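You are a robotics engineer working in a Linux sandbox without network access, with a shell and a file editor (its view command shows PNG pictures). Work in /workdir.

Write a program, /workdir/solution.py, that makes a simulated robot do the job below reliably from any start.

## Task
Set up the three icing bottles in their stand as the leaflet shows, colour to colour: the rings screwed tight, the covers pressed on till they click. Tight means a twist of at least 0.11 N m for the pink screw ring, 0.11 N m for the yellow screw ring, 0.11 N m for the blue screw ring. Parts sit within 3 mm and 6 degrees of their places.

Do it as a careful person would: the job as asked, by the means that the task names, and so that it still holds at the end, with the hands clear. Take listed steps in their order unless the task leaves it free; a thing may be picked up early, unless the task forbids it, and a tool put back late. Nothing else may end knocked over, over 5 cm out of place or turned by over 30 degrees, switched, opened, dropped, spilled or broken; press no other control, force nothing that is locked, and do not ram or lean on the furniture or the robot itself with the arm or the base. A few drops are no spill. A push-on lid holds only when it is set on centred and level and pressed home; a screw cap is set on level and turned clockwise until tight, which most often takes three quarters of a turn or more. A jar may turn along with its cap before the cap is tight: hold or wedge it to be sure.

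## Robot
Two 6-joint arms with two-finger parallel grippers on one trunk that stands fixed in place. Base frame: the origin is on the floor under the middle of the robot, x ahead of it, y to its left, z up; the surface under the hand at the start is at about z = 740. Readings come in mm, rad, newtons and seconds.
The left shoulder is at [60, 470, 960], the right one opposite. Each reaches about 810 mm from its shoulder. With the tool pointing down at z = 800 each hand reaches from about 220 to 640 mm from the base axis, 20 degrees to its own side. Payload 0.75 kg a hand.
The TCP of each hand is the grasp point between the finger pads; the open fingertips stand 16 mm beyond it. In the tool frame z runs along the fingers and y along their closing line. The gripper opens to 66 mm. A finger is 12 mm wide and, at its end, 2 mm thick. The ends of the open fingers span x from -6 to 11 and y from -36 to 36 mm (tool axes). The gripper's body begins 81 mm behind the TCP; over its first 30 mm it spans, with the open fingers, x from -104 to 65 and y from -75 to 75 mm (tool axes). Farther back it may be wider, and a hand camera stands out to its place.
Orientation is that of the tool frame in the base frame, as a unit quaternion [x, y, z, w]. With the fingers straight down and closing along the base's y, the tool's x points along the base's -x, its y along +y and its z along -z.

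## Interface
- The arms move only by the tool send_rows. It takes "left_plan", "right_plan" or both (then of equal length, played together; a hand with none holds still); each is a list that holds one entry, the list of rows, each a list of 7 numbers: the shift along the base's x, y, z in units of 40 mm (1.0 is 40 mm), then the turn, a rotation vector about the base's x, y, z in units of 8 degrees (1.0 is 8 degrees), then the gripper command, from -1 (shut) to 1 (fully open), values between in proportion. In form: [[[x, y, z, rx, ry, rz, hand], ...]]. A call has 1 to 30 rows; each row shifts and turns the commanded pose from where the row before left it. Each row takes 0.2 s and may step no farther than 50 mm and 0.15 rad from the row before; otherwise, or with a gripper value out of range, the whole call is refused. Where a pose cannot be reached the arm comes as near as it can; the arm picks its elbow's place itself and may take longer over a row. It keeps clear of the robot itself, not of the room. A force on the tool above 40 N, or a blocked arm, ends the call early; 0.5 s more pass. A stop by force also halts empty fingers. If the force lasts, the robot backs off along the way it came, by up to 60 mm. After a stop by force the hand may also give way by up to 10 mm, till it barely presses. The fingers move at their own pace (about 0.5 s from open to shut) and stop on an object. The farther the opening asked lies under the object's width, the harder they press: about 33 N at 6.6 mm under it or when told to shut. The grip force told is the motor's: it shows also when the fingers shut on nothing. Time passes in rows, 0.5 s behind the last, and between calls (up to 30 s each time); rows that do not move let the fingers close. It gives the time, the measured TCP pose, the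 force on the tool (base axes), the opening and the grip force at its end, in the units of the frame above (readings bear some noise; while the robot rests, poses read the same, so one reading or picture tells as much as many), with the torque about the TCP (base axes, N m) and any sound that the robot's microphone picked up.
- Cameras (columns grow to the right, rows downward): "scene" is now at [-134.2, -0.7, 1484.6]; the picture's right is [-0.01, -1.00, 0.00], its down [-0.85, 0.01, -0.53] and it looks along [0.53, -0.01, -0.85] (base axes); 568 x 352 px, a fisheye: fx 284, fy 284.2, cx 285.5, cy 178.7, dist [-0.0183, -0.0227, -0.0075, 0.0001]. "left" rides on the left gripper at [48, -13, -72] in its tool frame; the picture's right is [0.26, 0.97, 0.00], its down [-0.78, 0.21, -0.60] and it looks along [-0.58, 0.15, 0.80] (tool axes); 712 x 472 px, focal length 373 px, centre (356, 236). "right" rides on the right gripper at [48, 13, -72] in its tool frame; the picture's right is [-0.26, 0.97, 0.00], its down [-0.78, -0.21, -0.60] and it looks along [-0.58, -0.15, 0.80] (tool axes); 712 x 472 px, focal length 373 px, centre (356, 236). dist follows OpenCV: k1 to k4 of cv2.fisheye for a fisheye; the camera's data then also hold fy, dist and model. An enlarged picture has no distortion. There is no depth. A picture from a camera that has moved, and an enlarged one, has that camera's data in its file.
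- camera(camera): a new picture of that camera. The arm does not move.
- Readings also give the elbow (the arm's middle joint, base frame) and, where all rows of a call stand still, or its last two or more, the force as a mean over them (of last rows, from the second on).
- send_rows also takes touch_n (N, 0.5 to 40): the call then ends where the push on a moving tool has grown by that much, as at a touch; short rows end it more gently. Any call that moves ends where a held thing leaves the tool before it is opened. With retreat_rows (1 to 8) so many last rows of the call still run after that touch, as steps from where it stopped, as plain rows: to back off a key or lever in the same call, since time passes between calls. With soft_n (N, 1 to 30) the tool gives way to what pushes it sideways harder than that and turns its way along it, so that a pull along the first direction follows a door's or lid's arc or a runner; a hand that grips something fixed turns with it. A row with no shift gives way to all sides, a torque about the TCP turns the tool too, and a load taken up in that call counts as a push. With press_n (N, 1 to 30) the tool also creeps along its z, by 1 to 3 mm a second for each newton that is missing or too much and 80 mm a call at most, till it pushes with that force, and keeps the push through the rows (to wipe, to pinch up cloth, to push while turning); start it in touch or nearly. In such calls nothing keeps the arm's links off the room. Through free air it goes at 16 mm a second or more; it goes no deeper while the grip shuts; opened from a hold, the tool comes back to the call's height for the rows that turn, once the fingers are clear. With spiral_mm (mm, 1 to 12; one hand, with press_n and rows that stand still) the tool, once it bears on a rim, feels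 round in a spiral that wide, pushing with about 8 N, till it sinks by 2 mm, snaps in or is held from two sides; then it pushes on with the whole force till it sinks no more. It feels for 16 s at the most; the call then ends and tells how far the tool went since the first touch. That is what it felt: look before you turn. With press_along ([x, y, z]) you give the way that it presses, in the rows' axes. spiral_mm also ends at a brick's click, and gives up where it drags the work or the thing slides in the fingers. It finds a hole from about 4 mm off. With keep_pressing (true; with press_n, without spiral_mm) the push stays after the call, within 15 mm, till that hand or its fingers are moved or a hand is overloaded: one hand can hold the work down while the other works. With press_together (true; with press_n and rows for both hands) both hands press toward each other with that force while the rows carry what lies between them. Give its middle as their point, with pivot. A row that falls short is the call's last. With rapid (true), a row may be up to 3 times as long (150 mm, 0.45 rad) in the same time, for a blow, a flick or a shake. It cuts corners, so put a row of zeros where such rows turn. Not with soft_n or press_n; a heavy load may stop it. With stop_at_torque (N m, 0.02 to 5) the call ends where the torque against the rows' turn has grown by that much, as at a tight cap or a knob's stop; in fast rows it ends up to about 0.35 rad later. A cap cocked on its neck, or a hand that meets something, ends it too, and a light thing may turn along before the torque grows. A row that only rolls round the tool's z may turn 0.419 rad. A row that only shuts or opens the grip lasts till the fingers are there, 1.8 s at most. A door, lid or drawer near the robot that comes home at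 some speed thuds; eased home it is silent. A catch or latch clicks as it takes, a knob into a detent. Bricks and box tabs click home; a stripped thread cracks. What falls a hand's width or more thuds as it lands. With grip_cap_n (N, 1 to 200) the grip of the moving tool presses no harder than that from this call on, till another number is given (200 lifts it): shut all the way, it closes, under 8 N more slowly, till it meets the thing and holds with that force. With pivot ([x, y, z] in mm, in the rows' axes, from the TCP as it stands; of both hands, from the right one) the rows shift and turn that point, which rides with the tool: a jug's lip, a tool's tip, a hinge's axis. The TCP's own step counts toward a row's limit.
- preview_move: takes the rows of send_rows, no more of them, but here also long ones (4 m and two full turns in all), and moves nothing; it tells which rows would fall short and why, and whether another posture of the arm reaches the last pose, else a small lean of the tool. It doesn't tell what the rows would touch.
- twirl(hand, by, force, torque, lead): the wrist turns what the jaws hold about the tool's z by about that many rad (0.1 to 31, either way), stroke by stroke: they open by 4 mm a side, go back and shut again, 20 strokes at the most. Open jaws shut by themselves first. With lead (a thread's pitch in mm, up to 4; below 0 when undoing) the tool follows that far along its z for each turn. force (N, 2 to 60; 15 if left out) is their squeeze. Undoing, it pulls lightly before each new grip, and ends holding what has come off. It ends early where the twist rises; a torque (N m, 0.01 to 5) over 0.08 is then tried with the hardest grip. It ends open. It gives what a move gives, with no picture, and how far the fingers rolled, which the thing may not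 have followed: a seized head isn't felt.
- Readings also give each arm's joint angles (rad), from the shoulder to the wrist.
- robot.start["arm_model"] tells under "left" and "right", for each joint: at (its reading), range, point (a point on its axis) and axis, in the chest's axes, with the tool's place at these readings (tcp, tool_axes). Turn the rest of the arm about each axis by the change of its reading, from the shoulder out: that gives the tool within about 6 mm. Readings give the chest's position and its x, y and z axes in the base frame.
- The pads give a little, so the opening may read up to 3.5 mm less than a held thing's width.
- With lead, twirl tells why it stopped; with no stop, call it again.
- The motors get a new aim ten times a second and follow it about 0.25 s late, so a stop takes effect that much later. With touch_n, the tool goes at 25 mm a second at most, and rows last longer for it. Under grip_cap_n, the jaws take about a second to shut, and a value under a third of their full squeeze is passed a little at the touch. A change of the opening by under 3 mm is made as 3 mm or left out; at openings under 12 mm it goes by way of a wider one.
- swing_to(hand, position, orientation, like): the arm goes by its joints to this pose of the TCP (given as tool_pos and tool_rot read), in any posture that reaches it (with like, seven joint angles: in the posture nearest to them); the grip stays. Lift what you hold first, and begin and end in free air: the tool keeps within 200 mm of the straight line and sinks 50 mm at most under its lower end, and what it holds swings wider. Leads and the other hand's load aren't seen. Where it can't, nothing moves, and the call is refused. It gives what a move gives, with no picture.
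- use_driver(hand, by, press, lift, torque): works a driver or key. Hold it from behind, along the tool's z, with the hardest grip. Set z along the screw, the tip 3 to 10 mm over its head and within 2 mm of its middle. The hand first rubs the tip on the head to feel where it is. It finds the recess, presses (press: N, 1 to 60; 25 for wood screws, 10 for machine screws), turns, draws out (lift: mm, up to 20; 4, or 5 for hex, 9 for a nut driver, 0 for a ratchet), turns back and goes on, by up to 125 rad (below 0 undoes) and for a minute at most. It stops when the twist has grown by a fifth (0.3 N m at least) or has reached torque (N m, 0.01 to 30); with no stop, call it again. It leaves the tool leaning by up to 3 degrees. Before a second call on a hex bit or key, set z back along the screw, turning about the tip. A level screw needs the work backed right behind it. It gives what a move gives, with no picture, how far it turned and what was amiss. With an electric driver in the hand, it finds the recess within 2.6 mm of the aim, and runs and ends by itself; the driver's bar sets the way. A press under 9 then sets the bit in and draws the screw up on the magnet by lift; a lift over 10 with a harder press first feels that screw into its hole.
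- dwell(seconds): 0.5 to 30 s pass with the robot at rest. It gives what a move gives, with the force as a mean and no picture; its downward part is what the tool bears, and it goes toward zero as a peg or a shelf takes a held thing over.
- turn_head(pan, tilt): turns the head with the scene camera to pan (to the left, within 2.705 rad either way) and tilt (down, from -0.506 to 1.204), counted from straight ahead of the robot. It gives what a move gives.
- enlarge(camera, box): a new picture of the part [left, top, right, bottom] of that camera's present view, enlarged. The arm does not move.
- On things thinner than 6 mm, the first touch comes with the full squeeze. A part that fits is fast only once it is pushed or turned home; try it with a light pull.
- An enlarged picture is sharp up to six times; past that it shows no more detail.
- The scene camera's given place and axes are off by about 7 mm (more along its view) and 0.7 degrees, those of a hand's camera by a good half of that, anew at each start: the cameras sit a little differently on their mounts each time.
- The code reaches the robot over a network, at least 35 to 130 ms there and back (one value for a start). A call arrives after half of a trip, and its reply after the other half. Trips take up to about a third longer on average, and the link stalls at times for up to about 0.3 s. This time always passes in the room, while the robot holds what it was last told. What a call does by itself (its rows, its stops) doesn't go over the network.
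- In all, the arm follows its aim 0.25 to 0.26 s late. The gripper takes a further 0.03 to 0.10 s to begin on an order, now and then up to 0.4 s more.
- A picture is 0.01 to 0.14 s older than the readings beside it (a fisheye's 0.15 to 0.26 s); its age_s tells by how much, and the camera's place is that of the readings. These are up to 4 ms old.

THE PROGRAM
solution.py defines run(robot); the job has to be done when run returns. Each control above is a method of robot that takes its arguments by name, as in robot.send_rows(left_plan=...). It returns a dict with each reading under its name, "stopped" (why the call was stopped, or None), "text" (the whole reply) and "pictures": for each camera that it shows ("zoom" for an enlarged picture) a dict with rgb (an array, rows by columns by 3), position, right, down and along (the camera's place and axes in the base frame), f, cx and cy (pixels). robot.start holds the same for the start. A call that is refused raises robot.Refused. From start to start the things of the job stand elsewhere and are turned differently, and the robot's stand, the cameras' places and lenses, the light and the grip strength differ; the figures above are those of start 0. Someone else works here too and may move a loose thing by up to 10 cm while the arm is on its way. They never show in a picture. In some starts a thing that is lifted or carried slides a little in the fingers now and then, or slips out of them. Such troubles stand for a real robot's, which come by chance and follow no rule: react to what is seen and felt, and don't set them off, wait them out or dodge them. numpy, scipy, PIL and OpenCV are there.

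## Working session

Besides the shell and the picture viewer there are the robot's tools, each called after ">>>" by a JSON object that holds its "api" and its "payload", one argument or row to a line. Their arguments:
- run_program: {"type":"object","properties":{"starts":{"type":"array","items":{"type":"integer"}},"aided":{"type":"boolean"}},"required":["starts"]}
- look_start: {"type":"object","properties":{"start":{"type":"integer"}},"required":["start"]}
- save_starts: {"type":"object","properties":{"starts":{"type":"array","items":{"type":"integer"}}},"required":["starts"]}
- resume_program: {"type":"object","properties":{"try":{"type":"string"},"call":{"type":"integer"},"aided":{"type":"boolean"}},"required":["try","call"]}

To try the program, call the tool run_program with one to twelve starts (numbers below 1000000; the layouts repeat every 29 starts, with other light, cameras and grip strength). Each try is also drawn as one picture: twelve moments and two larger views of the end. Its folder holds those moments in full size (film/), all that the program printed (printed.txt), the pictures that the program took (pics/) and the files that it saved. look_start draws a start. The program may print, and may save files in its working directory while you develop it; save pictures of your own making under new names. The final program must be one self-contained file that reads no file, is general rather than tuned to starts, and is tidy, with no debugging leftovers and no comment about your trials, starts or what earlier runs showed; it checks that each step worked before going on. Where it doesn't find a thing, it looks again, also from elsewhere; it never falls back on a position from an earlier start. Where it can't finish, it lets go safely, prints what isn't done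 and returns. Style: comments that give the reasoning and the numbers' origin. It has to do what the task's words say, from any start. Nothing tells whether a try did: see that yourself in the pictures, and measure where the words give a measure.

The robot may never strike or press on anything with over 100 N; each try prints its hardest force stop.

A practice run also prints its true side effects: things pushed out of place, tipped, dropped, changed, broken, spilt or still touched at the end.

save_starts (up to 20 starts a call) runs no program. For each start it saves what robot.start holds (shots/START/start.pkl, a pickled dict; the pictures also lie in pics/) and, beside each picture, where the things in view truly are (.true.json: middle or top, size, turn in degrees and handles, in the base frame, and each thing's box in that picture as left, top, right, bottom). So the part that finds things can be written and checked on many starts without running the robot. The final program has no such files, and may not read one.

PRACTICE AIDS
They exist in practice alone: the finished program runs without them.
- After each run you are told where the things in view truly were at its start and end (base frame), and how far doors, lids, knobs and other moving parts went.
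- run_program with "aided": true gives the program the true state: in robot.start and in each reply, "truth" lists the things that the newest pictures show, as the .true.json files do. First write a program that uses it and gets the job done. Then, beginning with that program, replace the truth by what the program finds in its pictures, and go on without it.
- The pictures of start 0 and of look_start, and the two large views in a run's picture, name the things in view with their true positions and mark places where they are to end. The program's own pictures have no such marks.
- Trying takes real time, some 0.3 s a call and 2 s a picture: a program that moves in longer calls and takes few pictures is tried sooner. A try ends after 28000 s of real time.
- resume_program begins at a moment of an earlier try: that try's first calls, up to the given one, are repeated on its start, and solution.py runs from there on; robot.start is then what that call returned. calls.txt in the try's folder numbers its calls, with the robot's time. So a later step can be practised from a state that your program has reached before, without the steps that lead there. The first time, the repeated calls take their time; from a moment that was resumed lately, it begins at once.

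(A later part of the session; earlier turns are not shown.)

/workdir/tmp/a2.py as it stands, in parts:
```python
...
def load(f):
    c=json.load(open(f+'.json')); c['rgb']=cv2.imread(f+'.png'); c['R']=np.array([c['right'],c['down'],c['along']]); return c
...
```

```bash
cd /workdir && cat src/p5_world.py; cat dev/dbg.py dev/e7.py dev/off.py dev/viz.py
```

```text
# ---------------------------------------------------------------- what is where

class World:
    """The robot's picture of the table, kept up to date by looking."""
    LOOSE = [40, 40, 0.2, 0.002, 0.002, 1.0]    # a thing that stands somewhere on a known level
    HOLE = Shape([(0, 30), (7, 30)])            # the board around a coupler, which hides its foot
    AREA = ((250, 760), (-440, 640))            # the part of the table that the arms can work on

    def __init__(self, robot):
        self.robot, self.belief = robot, Belief()
        self.left, self.right = (Arm(robot, hand, self.belief) for hand in ('left', 'right'))
        self.stand = Thing('stand', STAND, WALNUT, [TABLE])
        self.bottles = {c: Thing(c + ' bottle', BOTTLE, PALE[c]) for c in COLOURS}
        self.couplers = [Thing('coupler', COUPLER, WHITE, [BOARD - 7, BOARD, TABLE]) for _ in COLOURS]
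        self.nozzles = {c: Thing(m + ' nozzle', NOZZLES[m], METAL[m]) for c, m in NOZZLE_OF.items()}
        self.rings = {c: Thing(c + ' ring', RING, PLASTIC[c]) for c in COLOURS}
        self.covers = {c: Thing(c + ' cover', COVER, PLASTIC[c]) for c in COLOURS}
        self.things = [*self.covers.values(), *self.rings.values(), *self.bottles.values(),
                       *self.couplers, *self.nozzles.values(), self.stand]
        self.held = {}      # thing: (arm, its pose in the tool frame)
        self.head = Head(robot, self.belief)

    def put(self, thing, pose, spread):
        thing.pose = pose
        self.belief.fade(thing, 0, spread)

    def standing(self):
        return [thing for thing in self.things if thing.pose is not None and thing not in self.held]

    def around(self, thing):
        """All else that may hide the thing, as (shape, pose)."""
        others = [(other.shape, other.pose) for other in self.standing() if other is not thing]
        others += [(other.shape, arm.tool() @ pose) for other, (arm, pose) in self.held.items() if other is not thing]
        if thing in self.couplers and thing not in self.held and thing.pose is not None \
                and abs(thing.pose[2, 3] - thing.levels[0]) < 3:
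            others.append((self.HOLE, thing.pose))
        return others

    def sight(self, camera, view, thing, others=None):
        """Matches the thing where it is believed to be, and learns from it. Gives the fit, or None."""
        view.eye = camera.eye()
        others = self.around(thing) if others is None else others
        links = {**camera.links(thing.pose[:3, 3]), thing: np.eye(6)}
        doubt = self.belief.doubt(links)
        reach = min(3 * np.sqrt(np.linalg.eigvalsh(doubt[:3, :3])[-1]) + 0.5, 35)
        pose = thing.pose
        if reach > 15 and thing is not self.stand:
            starts = view.candidates(thing.shape, thing.paint, pose, reach, 2)
            starts = [view.search(thing.shape, start, 5, others=others) for start in starts]
        else:
            starts = [view.search(thing.shape, pose, reach, others=others)]
        freedom = 4 * doubt + variances([0.5, 0.5, 0.5, 0.005, 0.005, 0.01])
        fits = [view.fit(thing.shape, start, freedom, others, 3 if reach < 10 else 5) for start in starts]
        fit = max(fits, key=lambda fit: fit.support, default=None)
        if fit is None or fit.support < 0.6 or fit.length < 25 \
                or view.paint_share(thing.paint, thing.shape, fit.pose, others) < 0.4:
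            return None
        miss, information = step_between(pose, fit.pose), self.trusted(view, thing, fit)
        fit.surprise = miss @ self.belief.weight(links, information) @ miss
        if fit.surprise > 30:
            return None
        self.belief.learn(links, miss, information)
        view.eye = camera.eye()
        return fit

    @staticmethod
    def trusted(view, thing, fit):
        """The fit's information, less what small errors of the shape and of the edges take from it."""
        sight = apply(fit.pose, UP * thing.shape.height / 2) - view.eye[:3, 3]
        size = np.hypot(thing.shape.radius, thing.shape.height / 2)
        blur = 0.1 + 0.3 / view.scale_at(fit.pose[:3, 3])       # mm
        floor = variances([blur] * 3 + [2 * blur / size] * 3)
        floor[:3, :3] += np.outer(sight, sight) * (blur / size) ** 2
        return fit.information @ np.linalg.inv(np.eye(6) + floor @ fit.information)

    def in_view(self, view, thing, least=0.5):
        """Whether this share of the thing's lines is open to the camera."""
        middle = view.project(apply(thing.pose, UP * thing.shape.height / 2))
        margin = thing.shape.radius * view.scale_at(thing.pose[:3, 3])
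        if np.any(middle < -margin) or np.any(middle > view.size + margin):
            return False
        whole = thing.shape.lengths[thing.shape.lines_seen_from(apply(inverse(thing.pose), view.eye[:3, 3]))].sum()
        return view.lines(thing.shape, thing.pose, self.around(thing))[3].sum() > min(least * whole, 150)

    def look(self, arm):
        """Takes a hand picture and learns from all that it shows. Gives the view and the fits."""
        view, fits = arm.view(), {}
        for _ in range(2):      # what was missed at first may be found once the rest has set the camera right
            for thing in self.standing():
                if fits.get(thing) is None and self.in_view(view, thing):
                    fits[thing] = self.sight(arm, view, thing)
            if not any(fits.values()):
                break
        return view, fits

    # ---- the scene camera

    def find(self, view, thing, pose, reach, count=12):
        """Fits of the thing within reach of the pose, best first, each with its merit."""
        others = self.around(thing)
        found = []
        for start in view.candidates(thing.shape, thing.paint, pose, reach, count):
            if thing in self.couplers and abs(pose[2, 3] - thing.levels[0]) < 1:
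                others = self.around(thing) + [(self.HOLE, start)]
            for yaw in [0] if thing.round else np.radians([-30, 0, 30]):
                guess = view.search(thing.shape, start @ upright((0, 0, 0), yaw), 5, others=others)
                fit = view.fit(thing.shape, guess, variances([6, 6, 6, 0.01, 0.01, 0.2]), others, 3)
                fit.merit = fit.support * view.paint_share(thing.paint, thing.shape, fit.pose, others)
                fit.level = pose[2, 3]
                found.append(fit)
        return sorted(found, key=lambda fit: -fit.merit)

    def find_stand(self, view, middle, reach):
        """The stand's pose from its three dots, or None."""
        dots = [[fit.pose[:3, 3] for fit in
                 self.find(view, Thing('dot', DOT, PLASTIC[c]), upright((*middle, TABLE + 40)), reach)
                 if fit.merit > 0.6] for c in COLOURS]
        for pink, yellow, blue in itertools.product(*dots):
            along = (blue - pink)[:2]
            if abs(np.linalg.norm(along) - 160) < 10 and np.linalg.norm((pink + blue - 2 * yellow)[:2]) < 12:
                return upright((*yellow[:2], TABLE), np.arctan2(along[1], along[0])) @ upright((0, -DOT_Y, 0))
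        return None

    def survey(self, things):
        """Looks for these things all over the table. Gives those that were not found."""
        view = self.head.view(self.AREA)
        middle, reach = np.mean(self.AREA, axis=1), np.ptp(self.AREA, axis=1) / 2
        for thing in things:
            thing.pose = None
        for thing in sorted(things, key=lambda thing: thing is not self.stand):
            view.eye = self.head.eye()
            if thing is self.stand:
                pose = self.find_stand(view, middle, reach)
                if pose is not None:
                    self.put(thing, pose, [3, 3, 0.2, 0.002, 0.002, 0.03])
            else:
                fits = self.find(view, thing, upright((*middle, thing.levels[0])), reach, 24 if thing.paint in (WHITE, METAL['silver']) else 8)
                if fits and fits[0].merit > 0.55:
                    pose = fits[0].pose
                    sight = pose[:3, 3] - view.eye[:3, 3]
                    place = pose[:3, 3] + sight * (fits[0].level - pose[2, 3]) / sight[2]
                    self.put(thing, upright(place, yaw_of(pose)), [3, 3, 0.2, 0.002, 0.002, 0.1])
            if thing.pose is not None:
                self.believe_anew(view, thing)
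        return [thing for thing in things if thing.pose is None]

    def believe_anew(self, view, thing):
        """Ties a thing that the scene camera has just found to that camera's errors."""
        self.put(thing, thing.pose, self.LOOSE)
        fit = view.fit(thing.shape, thing.pose, variances([6, 6, 6, 0.01, 0.01, 0.1]), self.around(thing), 4)
        links = {**self.head.links(thing.pose[:3, 3]), thing: np.eye(6)}
        self.belief.learn(links, step_between(thing.pose, fit.pose), self.trusted(view, thing, fit))

    # ---- calibration

    def gauge_fingers(self, arm):
        """Finds how the camera sits on the hand, from the fingers at two openings over the bare table."""
        for opening in (42, 66):
            arm.grip(opening)
            view, fingers = arm.view(masked=False), Fingers(arm.opening)
            if arm.grey is None:
                arm.grey = np.median(view.smooth[:100].reshape(-1, 3), axis=0)
            tool = arm.tool()
            links = {arm.mount: arm.links(tool[:3, 3])[arm.mount]}
            start = view.search(fingers, tool, 8, view.eye[:3, :2].T)
            fit = view.fit(fingers, start, 4 * self.belief.doubt(links), width=10)
            fit = view.fit(fingers, fit.pose, 4 * self.belief.doubt(links))
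            if fit.support > 0.6:
                floor = variances([0.2, 0.2, 0.3, 0.003, 0.003, 0.003])
                self.belief.learn(links, step_between(tool, fit.pose),
                                  fit.information @ np.linalg.inv(np.eye(6) + floor @ fit.information))

    def viewpoint(self, arm, point, distance, swing, tilt):
        """A tool pose that shows the point clear of the fingers, or None.

        `swing` turns the hand away from the line from the shoulder.
        """
        sight = unit(arm.mount.pose[:3, :3] @ (0, -0.22, 1))
        for more in np.radians([0, 10, 20, 30]):
            axes = pointing(arm.chain.bearing(point) + swing, tilt + more)
            pose = frame(axes, point - axes @ (arm.mount.pose[:3, 3] + distance * sight))
            if arm.chain.posture(pose) is not None:
                return pose
        return None

    def calibrate(self, arm, groups):
        """Looks at groups of things from several sides, which shows the errors of the joints."""
        for group, views in groups:
            middle = np.mean([apply(thing.pose, UP * thing.shape.height / 2) for thing in group], axis=0)
            for distance, swing, tilt in views:
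                pose = self.viewpoint(arm, middle, distance, np.radians(swing), np.radians(tilt))
                if pose is not None and pose[2, 3] > TABLE + 135:
                    arm.travel(pose, TABLE + 160)
                    self.look(arm)


class Head:
    """The scene camera, turned to the table once and then left so."""
    TILE = 76       # px of the fisheye; enlarged about 7 times, a tile shows all the detail there is

    def __init__(self, robot, belief):
        self.robot = robot
        robot.turn_head(pan=0.0, tilt=0.85)
        self.lens = robot.camera(camera='scene')['pictures']['scene']
        self.given = given_eye(self.lens)
        self.place = Placed(self.given)
        belief.fade(self.place, 0, [7, 7, 8, 0.01, 0.01, 0.01])     # the task's 7 mm and 0.7 degrees

    def eye(self):
        return self.place.pose

    def links(self, point):
        return {self.place: -carry(self.eye()[:3, 3], point)}

    def view(self, area):
        """A sharp picture of this part of the table, ((x0, x1), (y0, y1)), and of what stands on it."""
        lens = self.lens
        points = np.array(list(itertools.product(*np.linspace(*np.transpose(area), 5).T, (TABLE, TABLE + 100))))
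        matrix = np.array([[lens['f'], 0, lens['cx']], [0, lens['fy'], lens['cy']], [0, 0, 1.0]])
        pixels = cv2.fisheye.projectPoints(apply(inverse(self.eye()), points)[None], np.zeros(3), np.zeros(3),
                                           matrix, np.array(lens['dist'], float))[0][0]
        low, high = pixels.min(axis=0), pixels.max(axis=0)
        counts = np.ceil((high - low) / self.TILE).astype(int)
        lefts, tops = ((low + high)[k] / 2 + self.TILE * (np.arange(counts[k]) - counts[k] / 2) for k in (0, 1))
        zooms = [self.robot.enlarge(camera='scene', box=[int(left - 3), int(top - 3), int(left + self.TILE + 3),
                                                         int(top + self.TILE + 3)])['pictures']['zoom']
                 for left in lefts for top in tops]
        view = View(stitched(zooms, 1800), self.eye())
        front = list(itertools.product(range(260, 400, 20), range(-300, 400, 40), [TABLE]))
        view.grey = np.median(sampled(view.smooth, view.project(np.array(front))), axis=0)
        return view


# ======================= development hooks
import pickle, time, traceback
np.set_printoptions(precision=2,suppress=True,linewidth=170)
class Rec:
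    """records all calls, for offline replay"""
    def __init__(s,robot):
        s.r=robot; s.start=robot.start; s.Refused=robot.Refused; s.calls=[]; s.last=robot.start; s.truth={}
    def __getattr__(s,name):
        def f(**k):
            r=getattr(s.r,name)(**k); c=dict(r)
            c['pictures']={n:{**{a:b for a,b in p.items() if a!='rgb'},'png':cv2.imencode('.png',p['rgb'],[cv2.IMWRITE_PNG_COMPRESSION,1])[1].tobytes()} for n,p in r.get('pictures',{}).items()}
            s.calls.append((name,k,c))
            if 'clock' in r: s.last=r
            for t in r.get('truth') or []: s.truth[t['name']]=t
            return r
        return f
    def save(s): pickle.dump((s.start,s.calls),open('calls.pkl','wb'))
LOG=open('log.txt','w'); REC=None; VIEWS=[]
def log(*a): print(f'[{len(REC.calls)} {REC.last["clock"]:.0f}s]',*a,file=LOG,flush=True)
def snap(w,view,extra=()):
    VIEWS.append(dict(call=len(REC.calls),eye=view.eye.copy(),free=cv2.imencode('.png',view.free)[1].tobytes(),things=[(t.name,t.pose.copy()) for t in w.standing()]+[(t.name,a.tool()@p) for t,(a,p) in w.held.items()]+list(extra)))
_sight=World.sight
def sight(self,camera,view,thing,*a,**k):
    p0=thing.pose.copy(); f=_sight(self,camera,view,thing,*a,**k)
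    log('   sight',thing.name,'NONE' if f is None else f'sup {f.support:.2f} len {f.length:.0f} chi {f.surprise:.1f} miss {step_between(p0,f.pose)[:3]} {np.degrees(step_between(p0,f.pose)[3:])} -> {thing.pose[:3,3]}')
    return f
World.sight=sight
_look=World.look
def look(self,arm,*a,**k):
    r=_look(self,arm,*a,**k); snap(self,r[0])
    log('look',arm.hand,arm.tool()[:3,3],'off',np.degrees(arm.offsets.value),'play',arm.play.value*1000,'mount',step_between(arm.given_mount,arm.mount.pose)[:3],np.degrees(step_between(arm.given_mount,arm.mount.pose)[3:]))
    return r
World.look=look
_follow=Arm.follow
def follow(self,path,**k):
    r=_follow(self,path,**k); e=step_between(self.chain.pose(path[-1]),self.tool())
    log(' move',self.hand,len(path),'at',self.tool()[:3,3],'err',e[:3],'dq',np.round((self.true_joints()-path[-1])*1000).astype(int),'w',np.round(self.widths*1000).astype(int),'F',r[self.hand+'_force'],'op',self.opening,k or '',r['stopped'] or '',r.get('sound',''))
    return r
Arm.follow=follow
def run(robot):
    global REC
    REC=Rec(robot)
    try: main(REC)
    except Exception: traceback.print_exc(); log(traceback.format_exc()); print(traceback.format_exc()[-600:])
    finally: REC.save(); pickle.dump(VIEWS,open('views.pkl','wb'))
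def park(arm):
    side=np.sign(arm.chain.shoulder[1]); arm.travel(frame(pointing(0,0),(320,side*500,980)),980)
def setup(robot):
    w=World(robot)
    for arm in(w.left,w.right):
        side=np.sign(arm.chain.shoulder[1]); p=np.array([330,side*230,960])
        arm.travel(frame(pointing(side*-np.pi/2,0),p),960); w.gauge_fingers(arm); log('mount',step_between(arm.given_mount,arm.mount.pose)[:3],arm.grey)
        park(arm)
    t=time.process_time(); miss=w.survey(w.things); log('missing',[m.name for m in miss],time.process_time()-t)
    for t in w.standing(): log(t.name,t.pose[:3,3],np.degrees(yaw_of(t.pose)).round(1))
    w.calibrate(w.left,[(list(w.bottles.values()),[(260,0,10),(230,45,0),(230,-45,5)]),(w.couplers,[(220,0,0)]),([w.stand],[(280,0,10),(250,55,10),(220,-30,15)])])
    park(w.left)
    w.calibrate(w.right,[(list(w.rings.values()),[(280,0,10),(240,50,0),(240,-50,10),(220,0,25)]),([w.stand],[(330,0,25)]),(list(w.nozzles.values()),[(220,-20,0)])])
    park(w.right)
    for t in w.standing(): log(t.name,t.pose[:3,3],np.degrees(yaw_of(t.pose)).round(1))
    return w
def main(robot):
    w=setup(robot); arm=w.left; rng=np.random.default_rng(0)
    for i in range(6):
        p=np.array([rng.uniform(380,560),rng.uniform(150,300),900]); pose=frame(pointing(arm.chain.bearing(p)+rng.uniform(-.5,.5),rng.uniform(.1,.3)),p)
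        if arm.chain.posture(pose) is None: continue
        log('trial'); arm.travel(pose,930); arm.settle(pose,np.array([0,0,20.]))
        for k in range(3):
            pose=shifted(pose,-UP*4); arm.slide(pose,2)
import glob,sys,time,copy
for f in sorted(glob.glob('src/p[0-9]*.py'))+['dev/viz.py','dev/shapes.py']: exec(compile(open(f).read(),f,'exec'))
def unpng(p):
    p=dict(p); p['rgb']=cv2.imdecode(np.frombuffer(p.pop('png'),np.uint8),1); return p
def shape_of(n):
    k=n.split()[-1]
    return NOZZLES[n.split()[0]] if k=='nozzle' else dict(stand=STAND,bottle=BOTTLE,coupler=COUPLER,ring=RING,cover=COVER,dot=DOT)[k]
def kind(n): return n.split()[0] if n.endswith('nozzle') else n.split()[-1]
class Run:
    def __init__(s,d):
        s.d=d=d if '/' in d else 'runs/'+d; s.start,s.calls=pickle.load(open(d+'/calls.pkl','rb')); s.views=pickle.load(open(d+'/views.pkl','rb'))
    def pic(s,n):
        while not s.calls[n-1][2]['pictures']: n-=1
        return unpng(list(s.calls[n-1][2]['pictures'].values())[0])
    def view(s,r):
        v=View(s.pic(r['call']),r['eye'],r.get('grey')); v.free=cv2.imdecode(np.frombuffer(r['free'],np.uint8),0); return v
    def at(s,n): return min(s.views,key=lambda r:abs(r['call']-n))
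    def overlay(s,n,scale=1,crop=None):
        r=s.at(n); im=draw(s.view(r),[(shape_of(a),p) for a,p in r['things']],scale)
        if crop: im=im[crop[1]*scale:crop[3]*scale,crop[0]*scale:crop[2]*scale]
        im=im[::-1,::-1].copy(); cv2.putText(im,str(r['call']),(4,18),0,.6,(255,255,255),2); return im
import pickle
np.set_printoptions(precision=2,suppress=True,linewidth=170)
def draw(v,items,scale=1,im=None,others=(),gamma=.8):
    if im is None:
        im=cv2.resize((255*(v.rgb[...,::-1]/255.)**gamma).astype(np.uint8),None,fx=scale,fy=scale,interpolation=cv2.INTER_CUBIC)
        m=cv2.resize(v.free,im.shape[1::-1],interpolation=0)==0; im[m]=im[m]//2+np.array([50,0,0],np.uint8)
    for k,(sh,pose) in enumerate(items):
        pts,px,n,l=v.lines(sh,pose,[o for j,o in enumerate(items) if j!=k and hasattr(o[0],'holds')]+list(others))
        if not len(px): continue
        miss,clear=v.nearest_edges(px,n,1.2)
        for p,m,c in zip(px,miss,clear):
            cv2.circle(im,tuple(np.rint(((p+.5)*scale-.5)*16).astype(int)),14,(0,255,0) if abs(m)<1.5 and c>.4 else (0,0,255),-1,cv2.LINE_AA,4)
    return im
def tile(ims,c,out='tmp/m.png',size=None):
    if size: ims=[cv2.resize(i,None,fx=size/max(i.shape[:2]),fy=size/max(i.shape[:2]),interpolation=cv2.INTER_AREA) for i in ims]
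    H=max(i.shape[0] for i in ims);W=max(i.shape[1] for i in ims)
    ims=[cv2.copyMakeBorder(i,0,H-i.shape[0],0,W-i.shape[1],0) for i in ims]
    while len(ims)%c: ims.append(ims[0]*0)
    cv2.imwrite(out,np.vstack([np.hstack(ims[i:i+c]) for i in range(0,len(ims),c)]))
```

```bash
cd /workdir && ls runs/010_start0 runs/010_start0/film start0/pics shots/0 shots/0/pics 2>/dev/null | head -60; python3 -c "
import json;d=json.load(open('shots/0/pics/000_scene.true.json')) if __import__('os').path.exists('shots/0/pics/000_scene.true.json') else None
print(json.dumps(d)[:3000])"; tail -20 runs/010_start0/log.txt | cut -c1-220
```

```text
runs/010_start0:
calls.pkl
calls.txt
film
film.png
log.txt
pics
printed.txt
solution.py
views.pkl

runs/010_start0/film:
00_0s.png
01_7s.png
02_18s.png
03_34s.png
04_49s.png
05_65s.png
06_70s.png
07_86s.png
08_98s.png
09_110s.png
10_125s.png
11_137s.png

shots/0:
pics
start.pkl

shots/0/pics:
000_left.json
000_left.png
000_left.true.json
000_right.json
000_right.png
000_right.true.json
000_scene.json
000_scene.png
000_scene.true.json

start0/pics:
000_left.json
000_left.png
000_right.json
000_right.png
000_scene.json
000_scene.png
{"time_s": 0.0, "things": [{"name": "bottle stand", "centre": [525.0, 107.0, 760.0], "size": [250.0, 110.0, 40.0], "yaw": -98.0, "tilt": 0, "foot_top_z": [740.0, 780.0], "box": [214, 111, 290, 148]}, {"name": "pink icing bottle", "centre": [605.0, 407.0, 795.0], "size": [36.0, 36.0, 82.0], "yaw": -96.0, "tilt": 0, "foot_top_z": [754.0, 836.0], "box": [167, 98, 184, 120]}, {"name": "white coupler", "centre": [497.0, 488.0, 759.0], "size": [23.0, 23.0, 24.0], "yaw": -96.0, "tilt": 0, "foot_top_z": [747.0, 771.0]}, {"name": "silver nozzle", "centre": [473.0, -243.0, 771.0], "size": [22.0, 22.0, 34.0], "yaw": -90.0, "tilt":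 0, "foot_top_z": [754.0, 788.0]}, {"name": "yellow icing bottle", "centre": [598.0, 338.0, 795.0], "size": [36.0, 36.0, 82.0], "yaw": -96.0, "tilt": 0, "foot_top_z": [754.0, 836.0], "box": [184, 98, 200, 120]}, {"name": "white coupler", "centre": [490.0, 419.0, 759.0], "size": [23.0, 23.0, 24.0], "yaw": -96.0, "tilt": 0, "foot_top_z": [747.0, 771.0]}, {"name": "gold nozzle", "centre": [473.0, -103.0, 771.0], "size": [22.0, 22.0, 34.0], "yaw": -90.0, "tilt": 0, "foot_top_z": [754.0, 788.0]}, {"name": "blue icing bottle", "centre": [611.0, 477.0, 795.0], "size": [36.0, 36.0, 82.0], "yaw": -96.0, "tilt": 0, "foot_top_z": [754.0, 836.0], "box": [152, 99, 168, 120]}, {"name": "white coupler", "centre": [483.0, 349.0, 759.0], "size": [23.0, 23.0, 24.0], "yaw": -96.0, "tilt": 0, "foot_top_z": [747.0, 771.0]}, {"name": "black nozzle", "centre": [473.0, -173.0, 771.0], "size": [22.0, 22.0, 34.0], "yaw": -90.0, "tilt": 0, "foot_top_z": [754.0, 788.0]}, {"name": "pink screw ring", "centre": [548.0, -103.0, 767.0], "size": [33.0, 33.0, 26.0], "yaw": 90.0, "tilt": 0, "foot_top_z": [754.0, 779.0], "box": [307, 118, 318, 128]}, {"name": "pink nozzle cover", "centre": [623.0, -173.0, 772.0], "size": [30.0, 30.0, 36.0], "yaw": 90.0, "tilt": 0, "foot_top_z": [754.0, 790.0], "box": [326, 102, 335, 114]}, {"name": "yellow screw ring", "centre": [548.0, -173.0, 767.0], "size": [33.0, 33.0, 26.0], "yaw": 90.0, "tilt": 0, "foot_top_z": [754.0, 779.0], "box": [327, 118, 337, 129]}, {"name": "yellow nozzle cover", "centre": [623.0, -243.0, 772.0], "size": [30.0, 30.0, 36.0], "yaw": 90.0, "tilt": 0, "foot_top_z": [754.0, 790.0], "box": [344, 103, 352, 115]}, {"name": "blue screw ring", "centre": [548.0, -243.0, 767.0], "size": [33.0, 33.0, 26.0], "yaw": 90.0, "tilt": 0, "foot_top_z": [754.0, 779.0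], "box": [346, 118, 356, 129]}, {"name": "blue nozzle cover", "centre": [623.0, -103.0, 772.0], "size": [30.0, 30.0, 36.0], "yaw": 90.0, "tilt": 0, "foot_top_z": [754.0, 790.0], "box": [307, 102, 315, 114]}]}
[74 116s]  move left 1 at [535.33 155.18 902.22] err [0.99 0.13 2.21] dq [-1 -7  6 -2 -9 -5] w [ 2 23  3  2  3  2] F [4.6, -3.7, -1.1] op 66.0   
[75 117s]  move left 1 at [535.63 154.85 902.19] err [ 1.35 -0.22  2.21] dq [-1 -4  0 -1 -6 -3] w [ 2 23  3  2  3  2] F [1.9, -0.6, 2.1] op 66.0   
[76 118s]  move left 1 at [533.79 156.39 896.95] err [-0.49  1.31 -3.03] dq [-1  5  1 -1  4 -2] w [ 2 23  3  2  3  2] F [-4.9, 3.9, 0.0] op 66.0   
[77 119s]  move left 1 at [534.48 155.44 899.58] err [ 0.17  0.38 -0.4 ] dq [ 0  4 -6 -1  6 -3] w [ 2 23  3  2  3  2] F [-0.8, 1.0, -3.3] op 66.0   
[78 120s]  move left 2 at [534.92 154.02 901.38] err [ 0.59 -1.02  5.38] dq [  1  -4 -10  -1   8  -1] w [ 2 23  5  2  3  2] F [8.0, -5.7, 0.1] op 66.0   
[79 121s]  move left 5 at [532.9  156.16 887.43] err [-1.43  1.12 -4.57] dq [  0  -3  22   0 -17   5] w [ 2 24  5  2  3  2] F [-0.2, 0.6, 2.7] op 66.0   
[80 122s]  move left 1 at [533.46 156.41 883.94] err [-0.88  1.37 -4.06] dq [-1  1 12  0 -8  3] w [ 2 24  5  2  3  2] F [-8.4, 4.9, -0.7] op 66.0   
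[80 122s] trial
[81 125s]  move left 10 at [535.31 230.69 902.53] err [-0.06 -0.53  2.53] dq [ -6  -1  -7  20  10 -11] w [ 2 24  5  2  3  2] F [1.2, -0.9, 2.2] op 66.0   
[82 126s]  move left 1 at [535.72 231.89 899.02] err [ 0.24  0.61 -1.06] dq [-2  3 -1  1  1  1] w [ 2 24  5  2  3  2] F [0.9, -0.1, 1.9] op 66.0   
[83 127s]  move left 1 at [535.46 231.42 898.88] err [-0.06  0.22 -1.02] dq [ 2  1  2 -6 -2 -1] w [ 2 24  5  2  3  2] F [-6.7, 2.9, -0.5] op 66.0   
[84 128s]  move left 2 at [536.03 231.25 894.4 ] err [ 0.66  0.03 -1.6 ] dq [-2  5 -3  3  0 -3] w [ 2 24  6  2  3  2] F [1.5, -1.2, 1.3] op 66.0   
[85 129s]  move left 2 at [535.1  232.08 891.36] err [-0.27  0.86 -0.64] dq [ 1  0  1 -6  1  2] w [ 2 24  6  2  3  2] F [1.5, -0.4, 1.7] op 66.0   
[86 130s]  move left 2 at [535.44 231.33 887.91] err [ 0.07  0.11 -0.09] dq [ 1  1 -1 -3  1 -2] w [ 2 24  6  2  3  2] F [0.3, -0.2, 1.6] op 66.0   
[86 130s] trial
[87 133s]  move left 12 at [384.19 168.54 904.91] err [-0.91 -0.1   4.91] dq [  9  -9  -4 -22  14  20] w [ 2 24  6  2  3  2] F [0.5, -0.6, 2.2] op 66.0   
[88 134s]  move left 1 at [384.8  168.38 900.69] err [-0.23 -0.16  0.57] dq [ 1 -2  1 -2  0  1] w [ 2 24  6  3  3  2] F [0.4, -1.4, 2.4] op 66.0   
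[89 135s]  move left 3 at [386.01 168.78 894.52] err [ 0.91  0.13 -1.48] dq [-4  6 -5  7  3 -6] w [ 2 24  6  3  3  2] F [0.9, -0.3, 2.1] op 66.0   
[90 136s]  move left 2 at [385.9  168.8  892.37] err [0.8  0.16 0.37] dq [-4  1 -3  8  2 -8] w [ 2 24  6  3  3  2] F [1.0, -0.9, 2.1] op 66.0   
[91 137s]  move left 3 at [384.94 170.31 886.82] err [-0.15  1.67 -1.18] dq [-2 -1  5 -1 -3 -2] w [ 2 24  6  3  3  2] F [1.2, -0.9, 1.7] op 66.0   
```

View /workdir/start0/pics/000_scene.png

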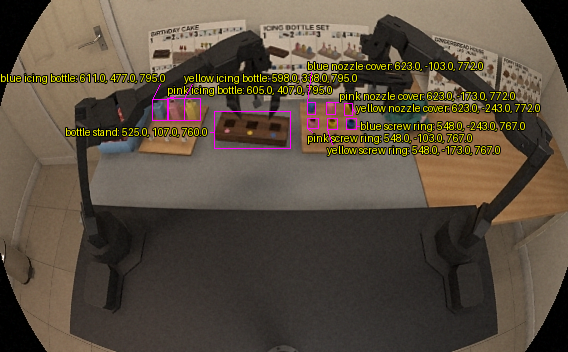

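```bash
cd /workdir && python3 - <<'E'
import pickle,numpy as np
s=pickle.load(open('shots/0/start.pkl','rb'))
print(s.keys()); print(s['arm_model']['left']['range']); 
s,c=pickle.load(open('runs/010_start0/calls.pkl','rb'))
for n,k,r in c[5:9]: print(n,[x for x in r.keys()]); 
print(c[-1][2]['text'])
E
cat runs/010_start0/calls.txt | head -8; ls -la --time-style=full-iso runs/010_start0 | head -12; git status 2>&1 | head -2
```

```text
dict_keys(['stopped', 'text', 'clock', 'left_tool_pos', 'left_tool_rot', 'left_force', 'left_moment', 'left_opening', 'left_grip_force', 'left_joint angles', 'left_elbow', 'right_tool_pos', 'right_tool_rot', 'right_force', 'right_moment', 'right_opening', 'right_grip_force', 'right_joint angles', 'right_elbow', 'chest position', 'chest axes', 'head pan, tilt', 'pictures', 'arm_model'])
[[-3.05433, 3.05433], [-1.81514, 1.22173], [0.0, 0.0], [0.03491, 3.10669], [-3.05433, 3.05433], [-1.8326, 2.19911], [-3.05433, 3.05433]]
send_rows ['stopped', 'text', 'clock', 'left_tool_pos', 'left_tool_rot', 'left_force', 'left_mean force', 'left_moment', 'left_opening', 'left_grip_force', 'left_joint angles', 'left_elbow', 'right_tool_pos', 'right_tool_rot', 'right_force', 'right_mean force', 'right_moment', 'right_opening', 'right_grip_force', 'right_joint angles', 'right_elbow', "left joints allow a turn about the tool's z of", 'chest position', 'chest axes', 'head pan, tilt', 'truth', 'pictures']
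camera ['stopped', 'text', 'taken', 'truth', 'pictures']
send_rows ['stopped', 'text', 'clock', 'left_tool_pos', 'left_tool_rot', 'left_force', 'left_moment', 'left_opening', 'left_grip_force', 'left_joint angles', 'left_elbow', 'right_tool_pos', 'right_tool_rot', 'right_force', 'right_moment', 'right_opening', 'right_grip_force', 'right_joint angles', 'right_elbow', "left joints allow a turn about the tool's z of", 'chest position', 'chest axes', 'head pan, tilt', 'truth', 'pictures']
send_rows ['stopped', 'text', 'clock', 'left_tool_pos', 'left_tool_rot', 'left_force', 'left_moment', 'left_opening', 'left_grip_force', 'left_joint angles', 'left_elbow', 'right_tool_pos', 'right_tool_rot', 'right_force', 'right_moment', 'right_opening', 'right_grip_force', 'right_joint angles', 'right_elbow', "right joints allow a turn about the tool's z of", 'chest position', 'chest axes', 'head pan, tilt', 'truth', 'pictures']
clock: 137.2
left_tool_pos: [384.2, 170.9, 886.3]
left_tool_rot: [0.255, 0.96, -0.043, 0.102]
left_force: [1.2, -0.9, 1.7]
left_moment: [0.09, 0.09, 0.0]
left_opening: 66.0
left_grip_force: 0.0
left_joint angles: [0.754, 0.274, 0.0, 1.827, -0.028, 0.82, 0.25]
left_elbow: [161.0, 374.8, 1233.1]
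right_tool_pos: [320.5, -492.6, 991.6]
right_tool_rot: [-0.031, 0.999, 0.019, 0.02]
right_force: [0.9, -1.4, -0.5]
right_moment: [0.0, -0.02, 0.01]
right_opening: 66.0
right_grip_force: 0.0
right_joint angles: [-0.12, -0.314, 0.0, 2.129, 0.044, 1.293, -0.194]
right_elbow: [23.7, -466.0, 1263.9]
left joints allow a turn about the tool's z of: [3.316, -2.793]
chest position: [0.1, -0.1, 960.0]
chest axes: [[1.0, 0.0, 0.0], [0.0, 1.0, 0.0], [0.0, 0.0, 1.0]]
head pan, tilt: [0.002, 0.848]
1 1.2 s turn_head
2 1.4 s camera
3 5.8 s send_rows
4 6.9 s send_rows
5 7.0 s camera
6 8.2 s send_rows
7 8.3 s camera
8 12.2 s send_rows
total 16672
drwxr-xr-x  4 agent agent     4096 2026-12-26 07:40:03.313697139 +0000 .
drwxr-xr-x 23 agent agent     4096 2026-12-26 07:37:18.541690189 +0000 ..
-rw-r--r--  1 agent agent 15673173 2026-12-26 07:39:52.517696683 +0000 calls.pkl
-rw-r--r--  1 agent agent     1766 1970-01-01 00:00:00.000000000 +0000 calls.txt
drwxr-xr-x  2 agent agent     4096 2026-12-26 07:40:03.301697138 +0000 film
-rw-r--r--  1 agent agent  1232246 1970-01-01 00:00:00.000000000 +0000 film.png
-rw-r--r--  1 agent agent    20082 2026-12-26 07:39:52.513696683 +0000 log.txt
drwxr-xr-x  2 agent agent     4096 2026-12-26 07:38:49.562325242 +0000 pics
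-rw-r--r--  1 agent agent        0 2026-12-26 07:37:16.833690117 +0000 printed.txt
-rw-r--r--  1 agent agent    55190 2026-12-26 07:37:16.548689833 +0000 solution.py
-rw-r--r--  1 agent agent    61999 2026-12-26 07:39:52.521696683 +0000 views.pkl
bash: line 71: git: command not found
```

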